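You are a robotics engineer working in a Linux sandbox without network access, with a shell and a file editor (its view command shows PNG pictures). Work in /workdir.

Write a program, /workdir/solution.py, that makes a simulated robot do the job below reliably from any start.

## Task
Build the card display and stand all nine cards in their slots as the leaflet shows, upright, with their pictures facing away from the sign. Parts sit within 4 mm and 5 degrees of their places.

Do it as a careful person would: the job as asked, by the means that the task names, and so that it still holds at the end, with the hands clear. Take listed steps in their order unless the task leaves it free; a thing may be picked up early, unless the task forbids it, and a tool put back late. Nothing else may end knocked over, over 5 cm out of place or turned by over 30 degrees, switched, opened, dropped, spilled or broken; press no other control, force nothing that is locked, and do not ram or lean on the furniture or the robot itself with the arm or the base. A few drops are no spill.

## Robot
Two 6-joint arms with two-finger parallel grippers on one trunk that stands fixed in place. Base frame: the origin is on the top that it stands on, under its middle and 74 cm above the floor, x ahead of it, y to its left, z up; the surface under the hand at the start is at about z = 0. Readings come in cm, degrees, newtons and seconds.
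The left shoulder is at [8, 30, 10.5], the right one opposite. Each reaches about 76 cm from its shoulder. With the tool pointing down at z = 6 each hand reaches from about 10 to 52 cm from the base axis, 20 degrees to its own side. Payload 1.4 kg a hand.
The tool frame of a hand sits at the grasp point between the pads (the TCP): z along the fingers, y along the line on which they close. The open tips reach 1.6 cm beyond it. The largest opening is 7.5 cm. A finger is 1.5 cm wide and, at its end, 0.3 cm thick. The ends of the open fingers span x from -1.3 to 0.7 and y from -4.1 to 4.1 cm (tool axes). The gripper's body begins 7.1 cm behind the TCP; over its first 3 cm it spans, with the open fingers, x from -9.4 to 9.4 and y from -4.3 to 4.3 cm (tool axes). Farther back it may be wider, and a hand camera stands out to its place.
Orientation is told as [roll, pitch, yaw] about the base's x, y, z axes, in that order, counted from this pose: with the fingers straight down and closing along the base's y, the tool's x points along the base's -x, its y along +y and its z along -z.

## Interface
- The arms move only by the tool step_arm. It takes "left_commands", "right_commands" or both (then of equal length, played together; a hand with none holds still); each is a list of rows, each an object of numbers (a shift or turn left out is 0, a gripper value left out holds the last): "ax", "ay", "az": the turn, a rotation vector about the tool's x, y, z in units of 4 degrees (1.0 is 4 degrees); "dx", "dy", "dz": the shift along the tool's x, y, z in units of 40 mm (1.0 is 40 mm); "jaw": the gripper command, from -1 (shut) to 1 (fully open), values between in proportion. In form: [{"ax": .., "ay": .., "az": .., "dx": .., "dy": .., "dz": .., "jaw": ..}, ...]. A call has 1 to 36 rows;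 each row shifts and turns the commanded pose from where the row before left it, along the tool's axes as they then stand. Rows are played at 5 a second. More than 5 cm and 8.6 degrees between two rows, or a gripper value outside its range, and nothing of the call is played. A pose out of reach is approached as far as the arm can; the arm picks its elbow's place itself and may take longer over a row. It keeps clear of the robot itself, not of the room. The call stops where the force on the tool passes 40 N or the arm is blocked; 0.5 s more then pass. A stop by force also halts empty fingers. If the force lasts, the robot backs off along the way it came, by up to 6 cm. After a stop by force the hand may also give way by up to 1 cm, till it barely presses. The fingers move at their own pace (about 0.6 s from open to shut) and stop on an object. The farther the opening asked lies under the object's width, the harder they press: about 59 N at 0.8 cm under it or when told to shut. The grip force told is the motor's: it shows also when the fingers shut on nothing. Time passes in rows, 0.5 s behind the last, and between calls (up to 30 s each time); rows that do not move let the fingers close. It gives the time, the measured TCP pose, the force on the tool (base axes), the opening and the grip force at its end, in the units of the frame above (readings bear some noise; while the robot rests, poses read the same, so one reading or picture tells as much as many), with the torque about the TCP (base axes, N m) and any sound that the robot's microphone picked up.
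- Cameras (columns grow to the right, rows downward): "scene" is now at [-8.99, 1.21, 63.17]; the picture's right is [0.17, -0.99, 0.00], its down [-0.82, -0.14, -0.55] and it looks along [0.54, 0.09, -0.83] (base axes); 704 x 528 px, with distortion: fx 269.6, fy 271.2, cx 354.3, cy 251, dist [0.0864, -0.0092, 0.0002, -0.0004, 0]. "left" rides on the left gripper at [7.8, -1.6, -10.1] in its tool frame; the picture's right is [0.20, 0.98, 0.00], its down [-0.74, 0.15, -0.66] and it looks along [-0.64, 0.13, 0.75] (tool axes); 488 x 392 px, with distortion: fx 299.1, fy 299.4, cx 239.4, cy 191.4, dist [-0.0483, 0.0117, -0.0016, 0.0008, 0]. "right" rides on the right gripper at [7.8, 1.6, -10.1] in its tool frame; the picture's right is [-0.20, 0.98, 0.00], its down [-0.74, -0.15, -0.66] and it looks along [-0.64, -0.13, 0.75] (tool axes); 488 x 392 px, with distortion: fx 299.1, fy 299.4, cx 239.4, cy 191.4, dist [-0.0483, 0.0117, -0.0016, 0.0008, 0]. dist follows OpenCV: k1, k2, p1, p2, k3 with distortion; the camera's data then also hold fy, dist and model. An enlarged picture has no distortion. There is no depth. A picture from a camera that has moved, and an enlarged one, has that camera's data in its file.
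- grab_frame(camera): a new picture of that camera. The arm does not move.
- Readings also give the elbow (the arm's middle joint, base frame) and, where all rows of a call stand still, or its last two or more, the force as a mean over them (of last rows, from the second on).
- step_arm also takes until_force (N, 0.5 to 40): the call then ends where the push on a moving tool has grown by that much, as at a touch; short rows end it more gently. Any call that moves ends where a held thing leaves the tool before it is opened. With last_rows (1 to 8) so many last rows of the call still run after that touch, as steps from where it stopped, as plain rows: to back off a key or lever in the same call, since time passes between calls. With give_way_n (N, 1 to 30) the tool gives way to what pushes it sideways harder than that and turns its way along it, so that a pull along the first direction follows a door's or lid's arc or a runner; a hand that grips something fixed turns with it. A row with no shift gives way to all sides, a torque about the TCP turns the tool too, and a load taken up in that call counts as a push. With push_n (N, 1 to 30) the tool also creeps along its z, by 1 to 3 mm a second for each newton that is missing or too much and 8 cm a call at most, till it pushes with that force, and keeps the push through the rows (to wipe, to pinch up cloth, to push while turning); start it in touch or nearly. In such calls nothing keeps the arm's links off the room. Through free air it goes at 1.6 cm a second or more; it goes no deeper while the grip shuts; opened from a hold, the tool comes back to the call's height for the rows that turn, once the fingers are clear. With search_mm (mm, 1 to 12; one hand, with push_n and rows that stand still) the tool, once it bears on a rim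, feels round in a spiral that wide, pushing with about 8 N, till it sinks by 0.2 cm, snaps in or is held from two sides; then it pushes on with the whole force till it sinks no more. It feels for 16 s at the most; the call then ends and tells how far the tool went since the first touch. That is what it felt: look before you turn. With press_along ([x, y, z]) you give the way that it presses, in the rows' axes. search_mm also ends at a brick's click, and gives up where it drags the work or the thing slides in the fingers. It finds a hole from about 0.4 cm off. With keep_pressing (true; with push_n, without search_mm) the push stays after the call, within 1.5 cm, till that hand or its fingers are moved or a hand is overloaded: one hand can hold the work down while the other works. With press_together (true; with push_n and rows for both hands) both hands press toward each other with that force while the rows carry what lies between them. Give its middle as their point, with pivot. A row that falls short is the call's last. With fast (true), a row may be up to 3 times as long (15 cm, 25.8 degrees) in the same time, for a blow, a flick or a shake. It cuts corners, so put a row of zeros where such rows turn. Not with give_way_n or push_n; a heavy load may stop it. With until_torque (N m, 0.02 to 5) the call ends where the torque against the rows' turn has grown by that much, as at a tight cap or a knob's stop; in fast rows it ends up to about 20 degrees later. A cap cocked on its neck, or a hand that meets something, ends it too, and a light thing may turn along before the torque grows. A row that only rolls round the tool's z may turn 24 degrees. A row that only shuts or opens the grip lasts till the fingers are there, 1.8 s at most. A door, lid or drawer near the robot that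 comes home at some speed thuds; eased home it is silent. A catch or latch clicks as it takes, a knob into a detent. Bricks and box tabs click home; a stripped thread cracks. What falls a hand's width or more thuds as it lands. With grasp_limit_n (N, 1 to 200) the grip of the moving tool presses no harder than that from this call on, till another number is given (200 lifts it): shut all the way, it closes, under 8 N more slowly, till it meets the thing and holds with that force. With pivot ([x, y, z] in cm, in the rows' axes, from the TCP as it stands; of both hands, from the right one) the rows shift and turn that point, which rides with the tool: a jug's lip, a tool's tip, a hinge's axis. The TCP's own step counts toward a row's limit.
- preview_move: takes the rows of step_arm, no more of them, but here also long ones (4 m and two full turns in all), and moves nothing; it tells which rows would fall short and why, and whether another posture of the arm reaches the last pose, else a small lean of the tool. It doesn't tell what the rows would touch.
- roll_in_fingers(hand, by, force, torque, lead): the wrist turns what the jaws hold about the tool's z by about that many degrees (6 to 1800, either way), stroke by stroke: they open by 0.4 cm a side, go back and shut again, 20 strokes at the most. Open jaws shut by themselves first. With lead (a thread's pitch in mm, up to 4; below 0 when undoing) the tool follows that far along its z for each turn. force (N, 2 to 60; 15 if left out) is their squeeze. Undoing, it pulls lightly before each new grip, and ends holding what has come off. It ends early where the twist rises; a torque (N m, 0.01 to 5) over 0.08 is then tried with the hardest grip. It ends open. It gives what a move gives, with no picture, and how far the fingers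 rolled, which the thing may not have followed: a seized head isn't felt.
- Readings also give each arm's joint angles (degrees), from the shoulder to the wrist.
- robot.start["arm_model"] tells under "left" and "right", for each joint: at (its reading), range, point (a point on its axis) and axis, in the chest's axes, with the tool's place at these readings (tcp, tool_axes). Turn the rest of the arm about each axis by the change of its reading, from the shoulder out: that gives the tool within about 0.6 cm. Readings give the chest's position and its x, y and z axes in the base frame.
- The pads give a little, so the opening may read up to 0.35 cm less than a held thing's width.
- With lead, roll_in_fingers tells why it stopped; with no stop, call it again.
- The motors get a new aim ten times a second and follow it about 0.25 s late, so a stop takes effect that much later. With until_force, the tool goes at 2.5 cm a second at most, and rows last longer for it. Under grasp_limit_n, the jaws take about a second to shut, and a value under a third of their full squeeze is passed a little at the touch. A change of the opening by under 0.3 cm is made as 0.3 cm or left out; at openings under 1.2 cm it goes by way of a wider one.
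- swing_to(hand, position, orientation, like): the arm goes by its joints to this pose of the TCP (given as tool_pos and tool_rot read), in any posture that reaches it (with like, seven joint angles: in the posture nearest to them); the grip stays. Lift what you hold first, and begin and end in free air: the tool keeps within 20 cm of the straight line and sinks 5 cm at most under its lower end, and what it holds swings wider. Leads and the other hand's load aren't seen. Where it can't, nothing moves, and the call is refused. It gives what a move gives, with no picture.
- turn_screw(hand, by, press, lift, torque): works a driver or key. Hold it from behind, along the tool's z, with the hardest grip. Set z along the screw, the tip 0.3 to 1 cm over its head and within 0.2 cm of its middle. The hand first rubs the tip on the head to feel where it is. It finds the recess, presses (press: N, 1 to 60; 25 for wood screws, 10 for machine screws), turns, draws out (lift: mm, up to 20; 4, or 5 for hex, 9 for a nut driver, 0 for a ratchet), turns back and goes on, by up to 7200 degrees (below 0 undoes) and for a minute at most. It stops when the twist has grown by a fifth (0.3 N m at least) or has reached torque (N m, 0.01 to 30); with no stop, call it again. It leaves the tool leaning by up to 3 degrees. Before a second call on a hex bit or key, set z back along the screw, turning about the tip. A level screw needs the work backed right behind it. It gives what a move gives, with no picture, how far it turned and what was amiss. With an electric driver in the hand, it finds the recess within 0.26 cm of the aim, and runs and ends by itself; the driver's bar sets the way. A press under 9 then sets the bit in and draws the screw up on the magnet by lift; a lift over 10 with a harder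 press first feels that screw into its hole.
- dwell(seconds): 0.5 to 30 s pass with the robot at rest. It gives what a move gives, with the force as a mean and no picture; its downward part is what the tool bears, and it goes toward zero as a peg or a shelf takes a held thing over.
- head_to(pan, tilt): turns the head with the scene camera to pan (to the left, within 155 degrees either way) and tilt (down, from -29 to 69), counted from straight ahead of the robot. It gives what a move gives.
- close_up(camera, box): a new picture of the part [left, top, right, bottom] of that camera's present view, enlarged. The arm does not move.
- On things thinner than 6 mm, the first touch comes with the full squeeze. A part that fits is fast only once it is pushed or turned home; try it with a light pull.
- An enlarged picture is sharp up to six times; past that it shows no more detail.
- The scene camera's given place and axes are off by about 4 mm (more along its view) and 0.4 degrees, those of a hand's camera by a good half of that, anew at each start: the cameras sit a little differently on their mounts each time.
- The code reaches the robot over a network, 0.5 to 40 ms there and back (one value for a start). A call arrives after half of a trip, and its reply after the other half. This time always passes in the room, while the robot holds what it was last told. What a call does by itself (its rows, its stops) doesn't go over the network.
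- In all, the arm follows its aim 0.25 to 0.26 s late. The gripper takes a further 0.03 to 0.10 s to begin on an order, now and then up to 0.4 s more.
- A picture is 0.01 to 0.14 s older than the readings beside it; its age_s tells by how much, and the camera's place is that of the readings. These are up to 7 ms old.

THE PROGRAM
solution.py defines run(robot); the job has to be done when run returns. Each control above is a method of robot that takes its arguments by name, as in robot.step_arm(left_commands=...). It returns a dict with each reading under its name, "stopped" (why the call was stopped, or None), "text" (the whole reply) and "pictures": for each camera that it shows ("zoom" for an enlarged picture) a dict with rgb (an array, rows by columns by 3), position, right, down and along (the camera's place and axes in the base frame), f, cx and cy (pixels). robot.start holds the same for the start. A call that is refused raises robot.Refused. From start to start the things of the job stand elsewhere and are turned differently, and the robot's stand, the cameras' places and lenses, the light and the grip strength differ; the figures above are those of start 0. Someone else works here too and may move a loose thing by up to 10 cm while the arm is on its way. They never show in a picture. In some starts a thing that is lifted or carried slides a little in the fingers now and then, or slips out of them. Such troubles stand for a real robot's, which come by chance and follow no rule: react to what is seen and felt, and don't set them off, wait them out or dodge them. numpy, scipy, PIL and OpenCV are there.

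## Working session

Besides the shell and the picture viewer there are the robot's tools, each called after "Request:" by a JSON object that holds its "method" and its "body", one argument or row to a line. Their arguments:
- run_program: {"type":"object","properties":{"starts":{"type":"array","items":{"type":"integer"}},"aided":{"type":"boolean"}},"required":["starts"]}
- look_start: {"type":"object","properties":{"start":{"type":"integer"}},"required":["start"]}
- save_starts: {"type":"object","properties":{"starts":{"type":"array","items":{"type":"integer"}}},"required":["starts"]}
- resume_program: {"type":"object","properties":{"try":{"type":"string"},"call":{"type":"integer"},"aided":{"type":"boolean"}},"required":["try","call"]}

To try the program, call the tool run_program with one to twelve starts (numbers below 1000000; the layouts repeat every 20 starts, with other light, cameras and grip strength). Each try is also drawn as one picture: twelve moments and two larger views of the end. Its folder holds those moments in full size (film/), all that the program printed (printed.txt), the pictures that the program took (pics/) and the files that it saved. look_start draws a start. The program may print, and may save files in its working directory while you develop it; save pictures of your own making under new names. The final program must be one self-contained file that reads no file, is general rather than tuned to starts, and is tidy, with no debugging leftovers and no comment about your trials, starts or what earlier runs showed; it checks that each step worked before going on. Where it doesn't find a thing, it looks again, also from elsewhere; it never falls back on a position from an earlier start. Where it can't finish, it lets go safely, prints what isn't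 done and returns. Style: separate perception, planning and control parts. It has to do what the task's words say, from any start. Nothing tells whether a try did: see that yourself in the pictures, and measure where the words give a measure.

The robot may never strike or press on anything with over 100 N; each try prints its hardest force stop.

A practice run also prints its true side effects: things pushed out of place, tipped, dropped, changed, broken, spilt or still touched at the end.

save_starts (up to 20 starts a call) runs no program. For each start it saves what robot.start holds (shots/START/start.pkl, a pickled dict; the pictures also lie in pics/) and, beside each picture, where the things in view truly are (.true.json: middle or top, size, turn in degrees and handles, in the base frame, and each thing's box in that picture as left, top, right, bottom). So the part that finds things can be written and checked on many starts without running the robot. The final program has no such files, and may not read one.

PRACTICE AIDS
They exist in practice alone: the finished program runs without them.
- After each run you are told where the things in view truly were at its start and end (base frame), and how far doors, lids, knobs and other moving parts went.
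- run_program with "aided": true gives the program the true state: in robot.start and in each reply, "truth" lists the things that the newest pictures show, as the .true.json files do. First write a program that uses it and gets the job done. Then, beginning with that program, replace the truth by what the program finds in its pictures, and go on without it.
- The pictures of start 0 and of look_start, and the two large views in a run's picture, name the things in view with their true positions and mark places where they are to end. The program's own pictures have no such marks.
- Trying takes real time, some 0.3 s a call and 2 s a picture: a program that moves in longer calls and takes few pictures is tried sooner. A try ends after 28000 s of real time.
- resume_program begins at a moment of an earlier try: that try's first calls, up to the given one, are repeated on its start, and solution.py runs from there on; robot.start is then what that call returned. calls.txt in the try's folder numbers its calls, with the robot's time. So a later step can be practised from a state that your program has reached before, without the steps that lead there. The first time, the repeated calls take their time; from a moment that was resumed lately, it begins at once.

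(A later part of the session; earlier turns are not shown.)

```bash
cd /workdir; sed -n 1,400p src/40_perception.py
```

```text
# ======================================================================================
# Perception
# ======================================================================================

def spread(tilt, yaw, across, up):
    """Standard deviations of a pose: degrees about x and y, and z; cm along x and y, and z."""
    return np.array([tilt * DEG, tilt * DEG, yaw * DEG, across, across, up])


class Frame:
    """A pose relative to a parent, with six unknowns in the filter."""

    def __init__(self, world, name, parent, local, shape=None):
        self.name, self.parent, self.local, self.shape = name, parent, local, shape
        self.known = True
        self.depth = 0.0        # how deep a part stands in what holds it
        self.width = 0.0        # how thick it is where it was last gripped
        self.unknowns = slice(6 * len(world.frames), 6 * len(world.frames) + 6)
        world.frames.append(self)

    def pose(self):
        return self.parent.pose() @ self.local if self.parent else self.local

    def twists(self):
        """The world twist that each unknown gives to this frame."""
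        return adjoint(self.pose())

    def nudge(self, change):
        self.local = self.local @ pose(change[3:], change[:3])

    def lineage(self):
        return [self] + (self.parent.lineage() if self.parent else [])


class Joints(Frame):
    """Six errors of an arm's joint readings. Several of these add up in one arm."""

    def __init__(self, world, name, parent, arm):
        super().__init__(world, name, parent, np.zeros(6))
        self.arm = arm

    def pose(self):
        return self.arm.true_tool(self.arm.joints)

    def twists(self):
        _, points, axes = self.arm.chain.links(self.arm.joints)
        return adjoint(self.arm.stand()) @ np.vstack([axes.T, np.cross(points, axes).T]) * DEG

    def nudge(self, change):
        self.local = self.local + change


class ArmModel:
    """Where an arm truly is, given its readings.

    These err by an angle in each joint and by a shift, such that they are about right at the start.
    The mount's position holds that shift, and its turn how far the arm leans on its foot.
    """

    def __init__(self, world, start, hand):
        self.world, self.hand, self.chain = world, hand, Chain(start, hand)
        self.read, self.opening = read_pose(start[hand + "_tool_pos"], start[hand + "_tool_rot"]), OPEN
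        self.given_camera = inverse(self.read) @ camera_pose(start["pictures"][hand])
        self.lens, self.balance = Lens(start["pictures"][hand]), np.ones(3)
        self.links = link_balls(np.sign(self.given_camera[1, 3]))
        self.mount = world.add(hand + " mount", None, pose(self.chain.foot), spread(0.6, 0.01, 3.0, 2.0))
        self.zeros = Joints(world, hand + " zeros", self.mount, self)
        self.tool = Joints(world, hand + " play", self.zeros, self)
        world.doubt(self.zeros, np.array([0.3, 0.5, 0.5, 3.5, 2.0, 3.0]))
        world.narrow(adjoint(inverse(self.read))[3:] @ world.twists(self.tool) / 0.2)
        world.doubt(self.tool, JOINT_PLAY)
        self.camera = world.add(hand + " camera", self.tool, self.given_camera, spread(0.2, 0.2, 0.17, 0.3))

    def posture(self, read):
        """The true joint angles at which the tool's pose reads so."""
        return self.chain.solve(shifted(read, self.mount.local[:3, 3] - self.chain.foot)) + self.zeros.local + self.tool.local

    def reading(self, joints):
        return shifted(self.chain.tool(joints - self.zeros.local - self.tool.local), self.chain.foot - self.mount.local[:3, 3])

    @property
    def joints(self):
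        return self.posture(self.read)

    def stand(self):
        result = self.mount.local.copy()
        result[:3, 3] = self.chain.foot - result[:3, :3] @ self.chain.foot
        return result

    def true_tool(self, joints):
        return self.stand() @ self.chain.tool(joints)

    def solve(self, tool):
        return self.chain.solve(inverse(self.stand()) @ tool)

    def slack(self, joints):
        """Degrees left to the nearest limit. The joints have limits, and so have their readings."""
        both = np.stack([joints, self.chain.solve(self.reading(joints))])
        low, high = np.array([TRUE_LOW, self.chain.low]), np.array([TRUE_HIGH, self.chain.high])
        both = np.moveaxis(both, 0, -2)
        left = np.minimum(both - low, high - both)
        bends = both[..., 2] * DEG - self.chain.forearm_rise
        left[..., 2] = np.minimum(left[..., 2], 65 * (np.cos(LEAST_BENDS) - np.cos(bends)))
        return left.min((-2, -1))

    def held(self):
        return next((frame for frame in self.world.frames if frame.shape and frame.parent is self.tool), None)

    def load(self):
        """Points on what the arm carries, in its tool's frame."""
        part = self.held()
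        return transform(part.local, part.shape.skin) if part else None

    def moved_to(self, read):
        """The part of the error that changes with posture is forgotten as the arm moves on."""
        way = np.abs(self.posture(read) - self.joints).max()
        self.read = read
        if way > 0.15:
            keep = 0.97 * np.exp(-way / 30)
            self.tool.local = self.tool.local * keep
            self.world.fade(self.tool, keep, JOINT_PLAY)

    def balls(self, joints, opening):
        """Balls (x, y, z, radius) in the world that cover the arm; the fingers' come last."""
        frames = self.chain.links(joints)[0]
        parts = self.links + [finger_balls(opening)]
        centres = np.concatenate([transform(self.stand() @ frame, part[:, :3])
                                  for frame, part in zip(frames + frames[-1:], parts)], -2)
        return centres, np.concatenate(parts)[:, 3]

    def finger_planes(self):
        """The fingers and the plate behind them as convex solids in the tool frame."""
        solids = []
        for side in (-1, 1):
            corners = [(x, side * (self.opening / 2 + out), z) for z, *edges in FINGER_OUTLINE[::5]
                       for x in edges for out in (0, finger_thickness(z))]
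            solids.append(np.unique(ConvexHull(corners).equations.round(6), axis=0))
        plate = [(x, y, z) for x in (-9.6, 1.5) for y in (-7, 7) for z in (-10, -6.4)]
        return solids + [np.unique(ConvexHull(plate).equations.round(6), axis=0)]


# The arms turn only over the table in front, keep their elbows about over their feet, and are never quite stretched.
LEAST_BENDS = np.array([12.7, 9.0]) * DEG      # of the elbow, truly and as read; near there slack is a matter of reach
TRUE_LOW, TRUE_HIGH = np.array([-40, -32, 26.5, -89.5, 1, -119]), np.array([105, 118, 175, 89.5, 179, 119])
JOINT_PLAY = np.array([0.06, 0.08, 0.1, 0.12, 0.12, 0.15])
MOST_FRAMES = 32


class World:
    """All frames, and one covariance over their unknowns."""

    def __init__(self, start):
        self.frames = []
        self.covariance = np.zeros((6 * MOST_FRAMES, 6 * MOST_FRAMES))
        self.arms = {hand: ArmModel(self, start, hand) for hand in ("left", "right")}

    def add(self, name, parent, local, deviations, shape=None):
        frame = Frame(self, name, parent, local, shape)
        self.doubt(frame, deviations)
        return frame

    def things(self):
        return [frame for frame in self.frames if frame.shape and all(member.known for member in frame.lineage())]

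    def tools(self):
        return [arm.tool for arm in self.arms.values()]

    def roots(self):
        """The things that stand on the table or are held."""
        return [thing for thing in self.things() if not (thing.parent and thing.parent.shape)]

    def family(self, root):
        return [frame for frame in self.frames if frame.shape and frame.known | (frame is root) and root in frame.lineage()]

    def doubt(self, frame, deviations):
        """Forget what was learnt about a frame."""
        self.fade(frame, 0.0, deviations)

    def fade(self, frame, keep, deviations):
        self.covariance[frame.unknowns] *= keep
        self.covariance[:, frame.unknowns] *= keep
        self.loosen(frame, deviations * np.sqrt(1 - keep * keep))

    def loosen(self, frame, deviations, about=np.eye(4)):
        """Allow for a motion that was not seen, along and about the axes of a pose within the frame."""
        modes = adjoint(about) * deviations
        self.covariance[frame.unknowns, frame.unknowns] += modes @ modes.T

    def narrow(self, rows):
        """Take it as known that these errors are about zero, to within one."""
        cross = self.covariance @ rows.T
        self.covariance -= cross @ np.linalg.solve(np.eye(len(rows)) + rows @ cross, cross.T)

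    def attach(self, frame, parent, local, deviations):
        frame.parent, frame.local = parent, local
        self.doubt(frame, deviations)

    def detach(self, frame):
        """From now on a frame no longer moves with its parent."""
        change = np.eye(len(self.covariance))
        change[frame.unknowns] = adjoint(inverse(frame.pose())) @ self.twists(frame)
        frame.parent, frame.local, self.covariance = None, frame.pose(), change @ self.covariance @ change.T

    def relabel(self, frame, turn):
        """Give a symmetric thing's frame another of its equal poses."""
        frame.local, change = frame.local @ turn, adjoint(inverse(turn))
        self.covariance[frame.unknowns] = change @ self.covariance[frame.unknowns]
        self.covariance[:, frame.unknowns] = self.covariance[:, frame.unknowns] @ change.T

    def twists(self, frame):
        result = np.zeros((6, len(self.covariance)))
        for member in frame.lineage():
            result[:, member.unknowns] = member.twists()
        return result

    def errors(self, frame, reference, where, tolerances):
        """Rows that turn the unknowns into a frame's error relative to another, at a pose and in tolerances."""
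        return adjoint(inverse(where)) @ (self.twists(frame) - self.twists(reference)) / tolerances[:, None]

    def doubt_of(self, errors):
        """The standard deviation of these errors in the worst direction."""
        return np.sqrt(np.linalg.eigvalsh(errors @ self.covariance @ errors.T)[-1])

    def shaky(self, thing):
        """Whether it is so open how a thing leans in what holds it that it is best fitted by itself."""
        first = thing.unknowns.start
        return thing not in self.roots() and self.covariance[first, first] > (1.5 * DEG) ** 2

    def snapshot(self):
        return [frame.local for frame in self.frames], self.covariance.copy()

    def restore(self, snapshot, change=None):
        for frame, local in zip(self.frames, snapshot[0]):
            frame.local = local
            if change is not None:
                frame.nudge(change[frame.unknowns])
        self.covariance = snapshot[1].copy()

    def boxes(self, things):
        """The things' boxes, as world poses and half sizes."""
        return (np.concatenate([thing.pose() @ thing.shape.boxes for thing in things] + [np.zeros((0, 4, 4))]),
                np.concatenate([thing.shape.halves for thing in things] + [np.zeros((0, 3))]))


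def camera_pose(picture):
    result = from_axes(*(np.array(picture[key], float) for key in ("right", "down", "along", "position")))
    return pose(result[:3, 3], turn_of(result))


class Lens:
    def __init__(self, picture):
        self.focal = np.array([picture["f"], picture.get("fy", picture["f"])])
        self.centre = np.array([picture["cx"], picture["cy"]])
        self.distortion = np.array(picture.get("dist", np.zeros(5)))
        self.size = np.array(picture["rgb"].shape[1::-1])

    def project(self, points):
        """Pixels of points in the camera's frame; far outside for those behind it."""
        depth = points[..., 2:]
        flat = np.where(depth > 1, points[..., :2] / np.maximum(depth, 1), 9.0)
        k1, k2, p1, p2, _ = self.distortion
        x, y = flat[..., 0], flat[..., 1]
        r2 = np.minimum(x * x + y * y, 2.0)
        gain = 1 + r2 * (k1 + r2 * k2)
        bent = np.stack([x * gain + 2 * p1 * x * y + p2 * (r2 + 2 * x * x),
                         y * gain + 2 * p2 * x * y + p1 * (r2 + 2 * y * y)], -1)
        return self.centre + self.focal * bent

    def inside(self, pixels, border=3):
        return np.all((pixels > border) & (pixels < self.size - 1 - border), -1)


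def chroma(rgb):
    """Colour apart from brightness."""
    rgb = np.asarray(rgb, np.float32) + 8
    total = rgb.sum(-1)
    return np.stack([(rgb[..., 0] - rgb[..., 1]) / total, (rgb[..., 1] - rgb[..., 2]) / total], -1)


def likeness(rgb, paints):
    """From 0 to 1: how much these colours look like the paints with these numbers."""
    wanted = np.array(list(COLOURS.values()), np.float32)[paints]
    reference = chroma(wanted)
    tolerance = 0.035 + 0.22 * np.linalg.norm(reference, axis=-1)
    off = np.linalg.norm(chroma(rgb) - reference, axis=-1) / tolerance
    brighter = np.log((rgb.sum(-1) + 24) / (wanted.sum(-1) + 24))
    return np.exp(-0.5 * (off ** 2 + (np.maximum(np.abs(brighter + 0.1) - 0.5, 0) / 0.25) ** 2))


SHARPEST, MOST_ZOOM = 0.033, 6.0       # the shapes are not exact enough for fewer cm to a pixel


class Sight(Lens):
    """What a hand camera would show of these points, enlarged as far as they allow."""

    def __init__(self, arm, points=None):
        lens, self.camera, self.box = arm.lens, arm.camera, None
        self.focal, self.centre, self.distortion, self.size = lens.focal, lens.centre, lens.distortion, lens.size
        if points is None:
            return
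        seen = transform(inverse(arm.camera.pose()), points)
        pixels = np.clip(lens.project(seen), 0, lens.size - 1)
        zoom = min((lens.size / (np.ptp(pixels, axis=0) * 1.15 + 16)).min(), MOST_ZOOM,
                   seen[:, 2].mean() / lens.focal[0] / SHARPEST)
        if zoom > 1.2:
            half = lens.size / zoom / 2
            middle = np.clip((pixels.min(0) + pixels.max(0)) / 2, half, lens.size - half)
            self.box = [int(edge) for edge in np.r_[middle - half, middle + half]]
            self.focal, self.centre = lens.focal * zoom, (lens.centre - self.box[:2]) * zoom


class View(Lens):
    """One picture of a hand camera."""

    def __init__(self, world, arm, picture):
        super().__init__(picture)
        self.camera = arm.camera
        self.rgb = cv2.GaussianBlur(picture["rgb"].astype(np.float32), (0, 0), 0.7) * np.float32(arm.balance)
        pixels = np.stack(np.meshgrid(*(np.arange(4, size + 8, 8) for size in self.size), indexing="ij"), -1)
        rays = np.c_[(pixels.reshape(-1, 2) - self.centre) / self.focal, np.ones(pixels.size // 2)]
        self.rays, self.cells = rays, pixels.shape[:2]
        self.blocked = hidden_by_arms(world, self.camera, transform(self.camera.pose(), 40 * rays)).reshape(self.cells)

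    def covered_by(self, world, things):
        camera, (poses, halves) = self.camera.pose(), world.boxes(things)
        far = transform(camera, 200 * self.rays)
        return hidden_by_boxes(camera[:3, 3], far, poses, halves + 0.3).any(1).reshape(self.cells)

    def shows(self, pixels, covered=False):
        cells = (np.clip(pixels, 0, self.size - 1) / 8).astype(int)
        return self.inside(pixels) & ~(self.blocked | covered)[cells[..., 0], cells[..., 1]]

    def colours(self, pixels):
        if not pixels.size:
            return np.zeros(pixels.shape[:-1] + (3,), np.float32)
        pixels = np.clip(pixels, -9, 2000).astype(np.float32)
        return cv2.remap(self.rgb, pixels[..., 0], pixels[..., 1], cv2.INTER_LINEAR, borderMode=cv2.BORDER_REPLICATE)


def hidden_by_boxes(eye, points, poses, halves):
    """For each point and box: does the box lie between the eye and the point?"""
    to_box = inverse(poses)
    origin, way = transform(to_box, eye[None]), (points - eye) @ np.swapaxes(to_box[:, :3, :3], 1, 2)
    way = np.where(np.abs(way) < 1e-9, 1e-9, way)
    a, b = (-halves[:, None] - origin) / way, (halves[:, None] - origin) / way
    near, far = np.minimum(a, b).max(-1), np.maximum(a, b).min(-1)
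    return ((near < far) & (near < 1) & (far > 0)).T


def hidden_by_planes(eye, points, planes, margin):
    height, rate = planes[:, :3] @ eye + planes[:, 3] - margin, (points - eye) @ planes[:, :3].T
    crossing = -height / np.where(np.abs(rate) < 1e-9, 1e-9, rate)
    near, far = np.where(rate < 0, crossing, 0).max(1), np.where(rate >= 0, crossing, 1).min(1)
    return near < np.minimum(far, 1)


def hidden_by_balls(eye, points, centres, radii):
    way = points - eye
    length = np.linalg.norm(way, axis=1, keepdims=True)
    along = np.clip(way / length @ (centres - eye).T, 0, length)
    across = np.sum((centres - eye) ** 2, 1) - 2 * along * (way / length @ (centres - eye).T) + along ** 2
    return (across < radii ** 2).any(1)


def hidden_by_arms(world, camera, points):
    eye, hidden = camera.pose()[:3, 3], np.zeros(len(points), bool)
    for arm in world.arms.values():
        to_tool = inverse(arm.tool.pose())
        for planes in arm.finger_planes()[:3 if camera is arm.camera else 2]:
            hidden |= hidden_by_planes(transform(to_tool, eye[None])[0], transform(to_tool, points), planes, 0.2)
        centres, radii = arm.balls(arm.joints, arm.opening)
        count = 6 + 8 + 4 if camera is arm.camera else sum(map(len, arm.links))
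        hidden |= hidden_by_balls(eye, points, centres[:count], radii[:count] + 0.2)
    return hidden


def outline_edges(shape, eye):
    """The edges of a shape, and the outlines of its round pieces as seen from the eye."""
    edges = [shape.edges]
    for x, y, bottom, top, radius, top_radius in shape.tubes:
        towards = (eye - (x, y, 0)) * (1, 1, 0)
        share = min(radius / np.linalg.norm(towards), 0.9)
        for side in (-1, 1):
            out = share * unit(towards) + side * np.sqrt(1 - share ** 2) * np.cross(Z, unit(towards))
            a, b = (x, y, bottom) + radius * out, (x, y, top) + top_radius * out
            edges.append(np.r_[a, b, unit(out + 0.05 * unit(towards)), unit(out - 0.05 * unit(towards)),
                               PAINTS.index(shape.paint), -1, 1][None])
    return np.vstack(edges)


PIXEL_ERROR, SHAPE_ERROR = 0.35, 0.03


class Samples:
    """Points on the edges that a view should show, each with a direction across its edge.

    That direction points into the part along an outline, and to the brighter face along a
    crease or the rim of a hole (signed). Pixels, rates and weights are filled in by place().
    """
```

```bash
cd /workdir; sed -n 400,720p src/40_perception.py
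```

```text
    """

    def __init__(self, world, view, things, spacing):
        self.view, self.things = view, things
        camera = view.camera.pose()
        rows = [self.on_thing(thing, camera, spacing) for thing in things]
        self.owner = np.repeat(np.arange(len(things)), [len(row) for row in rows])
        self.rows = np.vstack(rows)
        self.place(world)
        keep = view.inside(self.pixels) & ~hidden_by_arms(world, view.camera, self.points)
        blockers = world.things()
        poses, halves = world.boxes(blockers)
        box_owner = np.repeat(np.arange(len(blockers)), [len(b.shape.boxes) for b in blockers])
        owner = np.array([blockers.index(thing) for thing in things])[self.owner[keep]]
        own = owner[:, None] == box_owner
        nearer = self.points[keep] + 0.3 * unit(camera[:3, 3] - self.points[keep])
        keep[keep] = ~((hidden_by_boxes(camera[:3, 3], self.lifted[keep], poses, halves) & own)
                       | (hidden_by_boxes(camera[:3, 3], nearer, poses, halves + 0.06) & ~own)).any(1)
        self.rows, self.owner = self.rows[keep], self.owner[keep]
        self.paint, self.signed, self.weight = self.rows[:, 12].astype(int), self.rows[:, 13] > 0, self.rows[:, 14]
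        self.place(world)

    def on_thing(self, thing, camera, spacing):
        to_camera = inverse(camera) @ thing.pose()
        eye = inverse(to_camera)[:3, 3]
        edges = outline_edges(thing.shape, eye)
        edges = edges[edges[:, 14] > 0]
        depth = np.maximum(transform(to_camera, (edges[:, :3] + edges[:, 3:6]) / 2)[:, 2], 6)
        sight = unit(eye - (edges[:, :3] + edges[:, 3:6]) / 2)
        pixels = np.linalg.norm(np.cross(edges[:, 3:6] - edges[:, :3], sight), axis=1) * self.view.focal[0] / depth
        counts = np.where(pixels > 3, np.ceil(pixels / np.maximum(spacing, np.sqrt(pixels) / 2)), 0).astype(int)
        share = np.concatenate([(np.arange(count) + 0.5) / count for count in counts] + [[]])
        edges, numbers = np.repeat(edges, counts, 0), np.repeat(np.arange(len(edges)), counts)
        a, b, face, other, paint, hole, weight = np.split(edges, [3, 6, 9, 12, 13, 14], 1)
        points = a + share[:, None] * (b - a)
        sight = unit(eye - points)
        facing, other_facing = (np.sum(sight * f, 1, keepdims=True) for f in (face, other))
        crease = (np.minimum(facing, other_facing) > 0.05) & (hole == 0)
        up = thing.pose()[2, :3]
        brighter = (face - other) @ up[:, None]
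        signed = (crease & (np.abs(brighter) > 0.6)) | (hole == 1)
        shaded = np.where((brighter > 0) | (hole > 0), other, face)
        inward = np.where(crease | (hole > 0), -shaded, -unit(face + other))
        weight = weight * np.where(crease & ~signed, 0.3, 1.0)
        seen = np.where(hole > 0, facing > 0.15, np.maximum(facing, other_facing) > 0)[:, 0]
        lift = np.where(hole > 0, 0.02 * face, np.where(hole < 0, 0.14, 0.02) * (face + other))
        return np.c_[points, unit(b - a), inward, lift, paint, signed, weight, numbers][seen]

    def place(self, world):
        """Where the samples fall in the picture, and how the unknowns shift them across their edges."""
        poses = np.array([thing.pose() for thing in self.things])[self.owner]
        self.points, along, inward, lift = (np.einsum("nij,nj->ni", poses[:, :3, :3], self.rows[:, k:k + 3])
                                            for k in (0, 3, 6, 9))
        self.points += poses[:, :3, 3]
        self.lifted = self.points + lift
        to_camera = inverse(self.view.camera.pose())
        self.pixels = self.view.project(transform(to_camera, self.points))
        slopes = np.stack([self.view.project(transform(to_camera, self.points + 0.01 * axis)) - self.pixels
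                           for axis in (X, Y, Z)], -1) / 0.01
        self.along = unit(np.einsum("nij,nj->ni", slopes, along))
        across = self.along[:, ::-1] * (1, -1)
        self.across = across * np.where(np.einsum("ni,nij,nj->n", across, slopes, inward) < 0, -1, 1)[:, None]
        gradient = np.einsum("ni,nij->nj", self.across, slopes)
        strides = np.maximum(1, SHARPEST * np.linalg.norm(gradient, axis=1, keepdims=True))     # close by, pixels are too fine
        self.across, gradient = self.across * strides, gradient / strides
        self.per_twist = np.c_[np.cross(self.points, gradient), gradient]

    def trust(self):
        """The inverse of each sample's variance. Samples on one edge share that edge's error."""
        _, edge, counts = np.unique(1000 * self.owner + self.rows[:, 15], return_inverse=True, return_counts=True)
        shared = counts[edge] / 2 * SHAPE_ERROR ** 2 * np.sum(self.per_twist[:, 3:] ** 2, 1)
        return self.weight / (PIXEL_ERROR ** 2 * max(1.0, self.weight.sum() / 70) + shared)

    def rates(self, world):
        camera = world.twists(self.view.camera)
        result = np.zeros((len(self.rows), camera.shape[1]))
        for number, thing in enumerate(self.things):
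            result[self.owner == number] = self.per_twist[self.owner == number] @ (world.twists(thing) - camera)
        return result

    def profiles(self, reach, step):
        """Offsets across the edges, the contrast there, and how much it looks like the edge sought."""
        extra = round(2 / step)
        offsets = np.arange(-round(reach / step) - extra, round(reach / step) + extra + 1) * step
        track = self.pixels[:, None] + offsets[:, None] * self.across[:, None]
        colours = sum(self.view.colours(track + k * self.along[:, None]) for k in (-1.2, 0, 1.2)) / 3
        half = extra // 2
        inner, outer = colours[:, extra + half:-extra + half], colours[:, extra - half:-extra - half]
        change = inner - outer
        contrast = np.where(self.signed[:, None], change.mean(-1), np.sqrt((change ** 2).mean(-1)))
        level = np.sqrt((inner + outer).mean(-1) / 2 + 20)
        match = likeness(colours[:, 2 * extra:], self.paint[:, None])
        strength = np.tanh(np.maximum(contrast, 0) / (1.3 * level)) * (0.3 + 0.7 * match)
        return offsets[extra:-extra], contrast, strength * self.view.inside(track[:, extra:-extra], 1)

    def candidates(self, reach):
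        """For each sample the edges nearby, to a fraction of a pixel, and their strengths."""
        offsets, contrast, strength = self.profiles(reach, 0.5)
        before, here, after = contrast[:, :-2], contrast[:, 1:-1], contrast[:, 2:]
        peak = (here > before) & (here >= after)
        fraction = 0.5 * (before - after) / np.minimum(before - 2 * here + after, -1e-6)
        return offsets[1:-1] + 0.5 * np.where(peak, fraction, 0), np.where(peak, strength[:, 1:-1], 0)


def search_modes(samples, rates, state, reach, random):
    """Try many states, in ever closer rounds, for the one that lays the samples on edges."""
    offsets, _, strength = samples.profiles(reach, 1.0)
    chosen = random.permutation(len(rates))[:260]
    rates, strength, weight = rates[chosen], strength[chosen], samples.weight[chosen]
    rows, best = np.arange(len(chosen)), np.zeros((1, rates.shape[1]))
    for width, blur in ((0.45, 0.16), (0.25, 0.1), (0.12, 0.06), (0.06, 0.03), (0.03, 0.0), (0.015, 0.0)):
        blur = max(1.0, blur * reach)
        cone = -0.5 * np.abs(np.arange(-int(2 * blur), int(2 * blur) + 1)) / blur
        field = np.maximum(ndimage.grey_dilation(strength, structure=0.7 * cone[None]), 0) - 0.5 * strength.mean()
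        scatter = np.linalg.inv(np.eye(rates.shape[1]) / 2 + rates.T @ rates / len(rates) / (width * reach) ** 2)
        tries = np.repeat(best, 2400 // len(best), 0)
        steps = random.standard_normal(tries.shape) * random.uniform(0.15, 0.8, (len(tries), 1))
        tries = np.vstack([best, tries + steps @ np.linalg.cholesky(scatter).T])
        columns = np.clip(np.rint(tries @ rates.T - offsets[0]), 0, len(offsets) - 1).astype(int)
        score = field[rows, columns] @ weight / weight.sum() - 0.004 * np.sum((tries + state) ** 2, 1)
        best = tries[np.argsort(-score)[:12]]
    return best[0]


EDGE_BIAS = 0.3        # light and blur make things look this many pixels fatter or thinner


def refine_modes(samples, rates, state, tolerances):
    """Robust least squares on the nearest edges. Gives the step and the information gained."""
    offsets, strength = samples.candidates(2 + 2 * tolerances[0])
    rows, step = np.arange(len(rates)), np.zeros(rates.shape[1])
    trust = samples.trust()
    for tolerance in np.repeat(tolerances, 2):
        misses = offsets - (rates @ step)[:, None]
        merit = strength / (1 + (misses / tolerance) ** 2) ** 2
        nearest = merit.argmax(1)
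        weight = trust * merit[rows, nearest]
        apart = rates - weight @ rates / (weight.sum() + 1 / EDGE_BIAS ** 2)
        information = apart.T @ (rates * weight[:, None])
        step += np.linalg.solve(information + np.eye(len(step)),
                                apart.T @ (weight * misses[rows, nearest]) - state - step)
    return step, information


class Fit:
    """How well each thing's edges were found in a view."""

    def __init__(self, samples, surprise):
        offsets, strength = samples.candidates(2.0)
        found = np.minimum((strength * (np.abs(offsets) < 1.0)).max(1, initial=0) / 0.5, 1)
        sure = samples.weight * (samples.weight > 0.4)
        self.total, self.overall = sure.sum(), (sure * found).sum() / max(sure.sum(), 1e-6)
        self.good = self.total >= 12 and self.overall > 0.55 and surprise < 6
        self.matches = {}
        for number, thing in enumerate(samples.things):
            weights = sure * ((samples.owner == number) | (thing.parent not in samples.things))
            if weights.sum() >= 12:
                self.matches[thing] = self.good * (weights @ found) / weights.sum()


def fit_view(world, view, things, seed=0):
    """Correct the world by the edges of these things in a view; leave it alone if they aren't found."""
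    random, before = np.random.default_rng(seed), world.snapshot()
    samples = Samples(world, view, things, 5.0)
    if len(samples.rows) < 12:
        return Fit(samples, 0.0)
    values, vectors = np.linalg.eigh(world.covariance)
    root = vectors * np.sqrt(np.maximum(values, 0))
    _, sizes, modes = np.linalg.svd(samples.rates(world) @ root / np.sqrt(len(samples.rows)), full_matrices=False)
    modes = root @ modes[:max(1, np.sum(sizes > 0.01))].T
    state, reach = np.zeros(modes.shape[1]), min(3.5 * np.linalg.norm(sizes), 45.0)
    while reach > 2.5:
        state += search_modes(samples, samples.rates(world) @ modes, state, reach + 2, random)
        world.restore(before, modes @ state)
        samples, reach = Samples(world, view, things, 5.0), reach / 3 if reach > 14 else 0
        if len(samples.rows) < 12:
            world.restore(before)
            return Fit(samples, 0.0)
    for tolerances in ((2.5, 1.6), (1.2, 0.8)):
        step, information = refine_modes(samples, samples.rates(world) @ modes, state, tolerances)
        state += step
        world.restore(before, modes @ state)
        samples.place(world)
    fit = Fit(samples, np.sqrt(max(state @ state - len(state), 0)))
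    if fit.good:
        world.covariance -= modes @ (np.eye(len(state)) - np.linalg.inv(np.eye(len(state)) + information)) @ modes.T
    else:
        world.restore(before)
    return fit



SEARCH_X, SEARCH_Y = np.arange(-10.0, 105.0), np.arange(-80.0, 60.0)


def colour_search(world, view, root, things, count):
    """Where on the table the colours in a view suggest these things, kept as they are about their root."""
    to_camera, to_root = inverse(view.camera.pose()), inverse(root.pose())
    spots = np.vstack([np.c_[transform(to_root @ thing.pose(), thing.shape.spots[:, :3]), thing.shape.spots[:, 3:]]
                       for thing in things])
    spots[:, 2] = np.round(spots[:, 2])
    cells = np.stack(np.meshgrid(SEARCH_X, SEARCH_Y, indexing="ij"), -1).reshape(-1, 2)
    others = [thing for thing in world.things() if thing not in things]
    covered = {paint: view.covered_by(world, [thing for thing in others
                                              if likeness(np.array(COLOURS[thing.shape.paint]), int(paint)) > 0.03])
               for paint in np.unique(spots[:, 3])}
    maps = {}
    for height, paint in np.unique(spots[:, 2:4], axis=0):
        pixels = view.project(transform(to_camera, np.c_[cells, np.full(len(cells), height)]))
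        shown = view.shows(pixels, covered[paint])
        match = np.zeros(len(cells), np.float32)
        match[shown] = likeness(view.colours(pixels[None, shown])[0], int(paint)) - 0.3
        match = cv2.dilate(match.reshape(len(SEARCH_X), -1), np.ones((2, 2))) if height > 5 else match
        maps[height, paint] = np.pad(match.reshape(len(SEARCH_X), -1), 40)
    yaws = np.arange(0, 360, 5) * DEG
    scores = np.zeros((len(yaws), len(SEARCH_X), len(SEARCH_Y)), np.float32)
    for score, yaw in zip(scores, yaws):
        steps = np.rint(transform(pose(turn=yaw * Z), spots[:, :3])[:, :2]).astype(int) + 40
        for (i, j), (height, paint, weight) in zip(steps, spots[:, 2:]):
            score += weight * maps[height, paint][i:i + len(SEARCH_X), j:j + len(SEARCH_Y)]
    scores = ndimage.gaussian_filter(scores, 0.6, mode="wrap") / (0.7 * np.maximum(spots[:, 4], 0).sum())
    peaks = np.argwhere((scores == ndimage.maximum_filter(scores, (7, 5, 5), mode="wrap")) & (scores > 0.12))
    peaks = peaks[np.argsort(-scores[tuple(peaks.T)])[:count]]
    return [(pose((SEARCH_X[i], SEARCH_Y[j], root.pose()[2, 3]), yaws[k] * Z), scores[k, i, j]) for k, i, j in peaks]


CELL, DIRECTIONS = 0.3, 12        # of the maps in which outlines are sought
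NEARBY, LONGEST = 60, 50          # in cells: how far a thing is sought from a point, and how far it reaches from its middle


def edge_maps(world, view, thing, centre, height):
    """A view laid out flat at this height round a point: for each direction, how strong the edges across it are."""
    offsets = np.arange(-NEARBY - LONGEST, NEARBY + LONGEST + 1) * CELL
    points = np.stack(np.broadcast_arrays(centre[0] + offsets[:, None], centre[1] + offsets, height), -1)
    pixels = view.project(transform(inverse(view.camera.pose()), points))
    flat = np.sqrt(view.colours(pixels) + 10)
    slopes = np.stack(np.gradient(flat, axis=(0, 1)), -1)
    angles = np.arange(DIRECTIONS) * np.pi / DIRECTIONS
    across = np.linalg.norm(slopes @ np.array([np.cos(angles), np.sin(angles)]), axis=2)
    strength = np.tanh(np.maximum(across - 1.5 * np.roll(across, DIRECTIONS // 2, -1), 0) / 1.2)
    strength = ndimage.maximum_filter(strength, (2, 2, 1))
    strength = ndimage.gaussian_filter(strength, (0.7, 0.7, 0)) - ndimage.uniform_filter(strength, (9, 9, 1))
    others = [other for other in world.things() if other is not thing and other.shape.weight]
    shown = ndimage.binary_erosion(view.shows(pixels, view.covered_by(world, others)), iterations=2)
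    return np.moveaxis(strength * shown[..., None], -1, 0).astype(np.float32)


def outline_search(world, view, thing, rests, centre, count):
    """Where near a point the edges in a view suggest a loose part, lying in one of these ways but turned any way."""
    maps, found, size = {}, [], 2 * NEARBY + 1
    yaws = np.arange(0, 360, 3) * DEG
    for rest in rests:
        edges = outline_edges(thing.shape, transform(inverse(rest), 99 * Z[None] + 0.1)[0])
        faces = edges[:, 6:12].reshape(-1, 2, 3) @ rest[2, :3]
        on_top = (faces.max(1) > 0.5) | (edges[:, 13] < 0)
        spots = []
        for a, b in zip(transform(rest, edges[on_top, :3]), transform(rest, edges[on_top, 3:6])):
            if abs(b[2] - a[2]) < 0.4:
                steps = line(a, b, 2 * int(np.linalg.norm(b - a) / 1.5) + 3)[1::2]
                spots += [(*step[:2], np.round(2 * step[2]) / 2, np.arctan2(*(b - a)[1::-1]) + np.pi / 2) for step in steps]
        spots = np.array(spots)
        for height in set(spots[:, 2]) - set(maps):
            maps[height] = edge_maps(world, view, thing, centre, height)
        scores = np.zeros((len(yaws), size, size), np.float32)
        for score, yaw in zip(scores, yaws):
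            cells = np.rint(transform(pose(turn=yaw * Z), spots[:, :3])[:, :2] / CELL).astype(int) + LONGEST
            directions = np.rint((spots[:, 3] + yaw) / np.pi * DIRECTIONS).astype(int) % DIRECTIONS
            for (i, j), height, direction in zip(cells, spots[:, 2], directions):
                score += maps[height][direction, i:i + size, j:j + size]
        for k, i, j in np.argwhere((scores == ndimage.maximum_filter(scores, 7, mode="wrap")) & (scores > 0.6 * scores.max())):
            place = np.r_[centre[:2] + (np.array([i, j]) - NEARBY) * CELL, 0]
            found.append((scores[k, i, j] / len(spots), pose(place, yaws[k] * Z) @ rest))
    return sorted(found, key=lambda each: -each[0])[:count]


def best_fit(world, view, thing, guesses, deviations, least=0.6, about=np.eye(4)):
    """Try a thing at each of these local poses, and keep the one that fits the view best, if any does."""
    before, things = world.snapshot(), world.family(thing)
    best, best_state, best_merit = None, before, 0.0
    for guess in guesses:
        thing.local = guess
        world.loosen(thing, deviations, about)
        fit = fit_view(world, view, things)
        merit = fit.total * (fit.overall - 0.45)
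        if fit.good and fit.total > 30 and fit.overall > least and merit > best_merit:
            best, best_state, best_merit = fit, world.snapshot(), merit
        world.restore(before)
    world.restore(best_state)
    return best


def locate_part(world, view, part, near):
    """Look round a point for a part that has been moved aside. Gives its fit, if it is found."""
    last = part.pose()
    guesses = outline_search(world, view, part, [pose(last[2, 3] * Z)], near, 12)
    guesses = [guess for _, guess in guesses if guess[:3, 0] @ last[:3, 0] > 0.3][:5]
    return refit(world, view, part, guesses, spread(0.3, 2.5, 0.6, 0.2))


def locate(world, view, thing, count=4):
    """Look for a thing that may be anywhere on the table. Gives its fit, if it is found."""
    guesses = colour_search(world, view, thing, world.family(thing), count)
    return refit(world, view, thing, [guess for guess, score in guesses if score > 0.6 * guesses[0][1]],
                 spread(0.7 if thing.name == "leaflet" else 0.03, 3.5, 1.2, 0.03))


def refit(world, view, thing, guesses, deviations):
    """Put a thing at the best of these poses in the world, if a view shows enough of it there."""
    before, parent, known = world.snapshot(), thing.parent, thing.known
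    thing.known = True
    world.attach(thing, None, thing.pose(), np.zeros(6))
    fit = best_fit(world, view, thing, guesses, deviations, 0.72 if thing.shape.weight else 0.6)
    if fit and fit.total > 60:
        return fit
    thing.parent, thing.known = parent, known
    world.restore(before)
    return None
```

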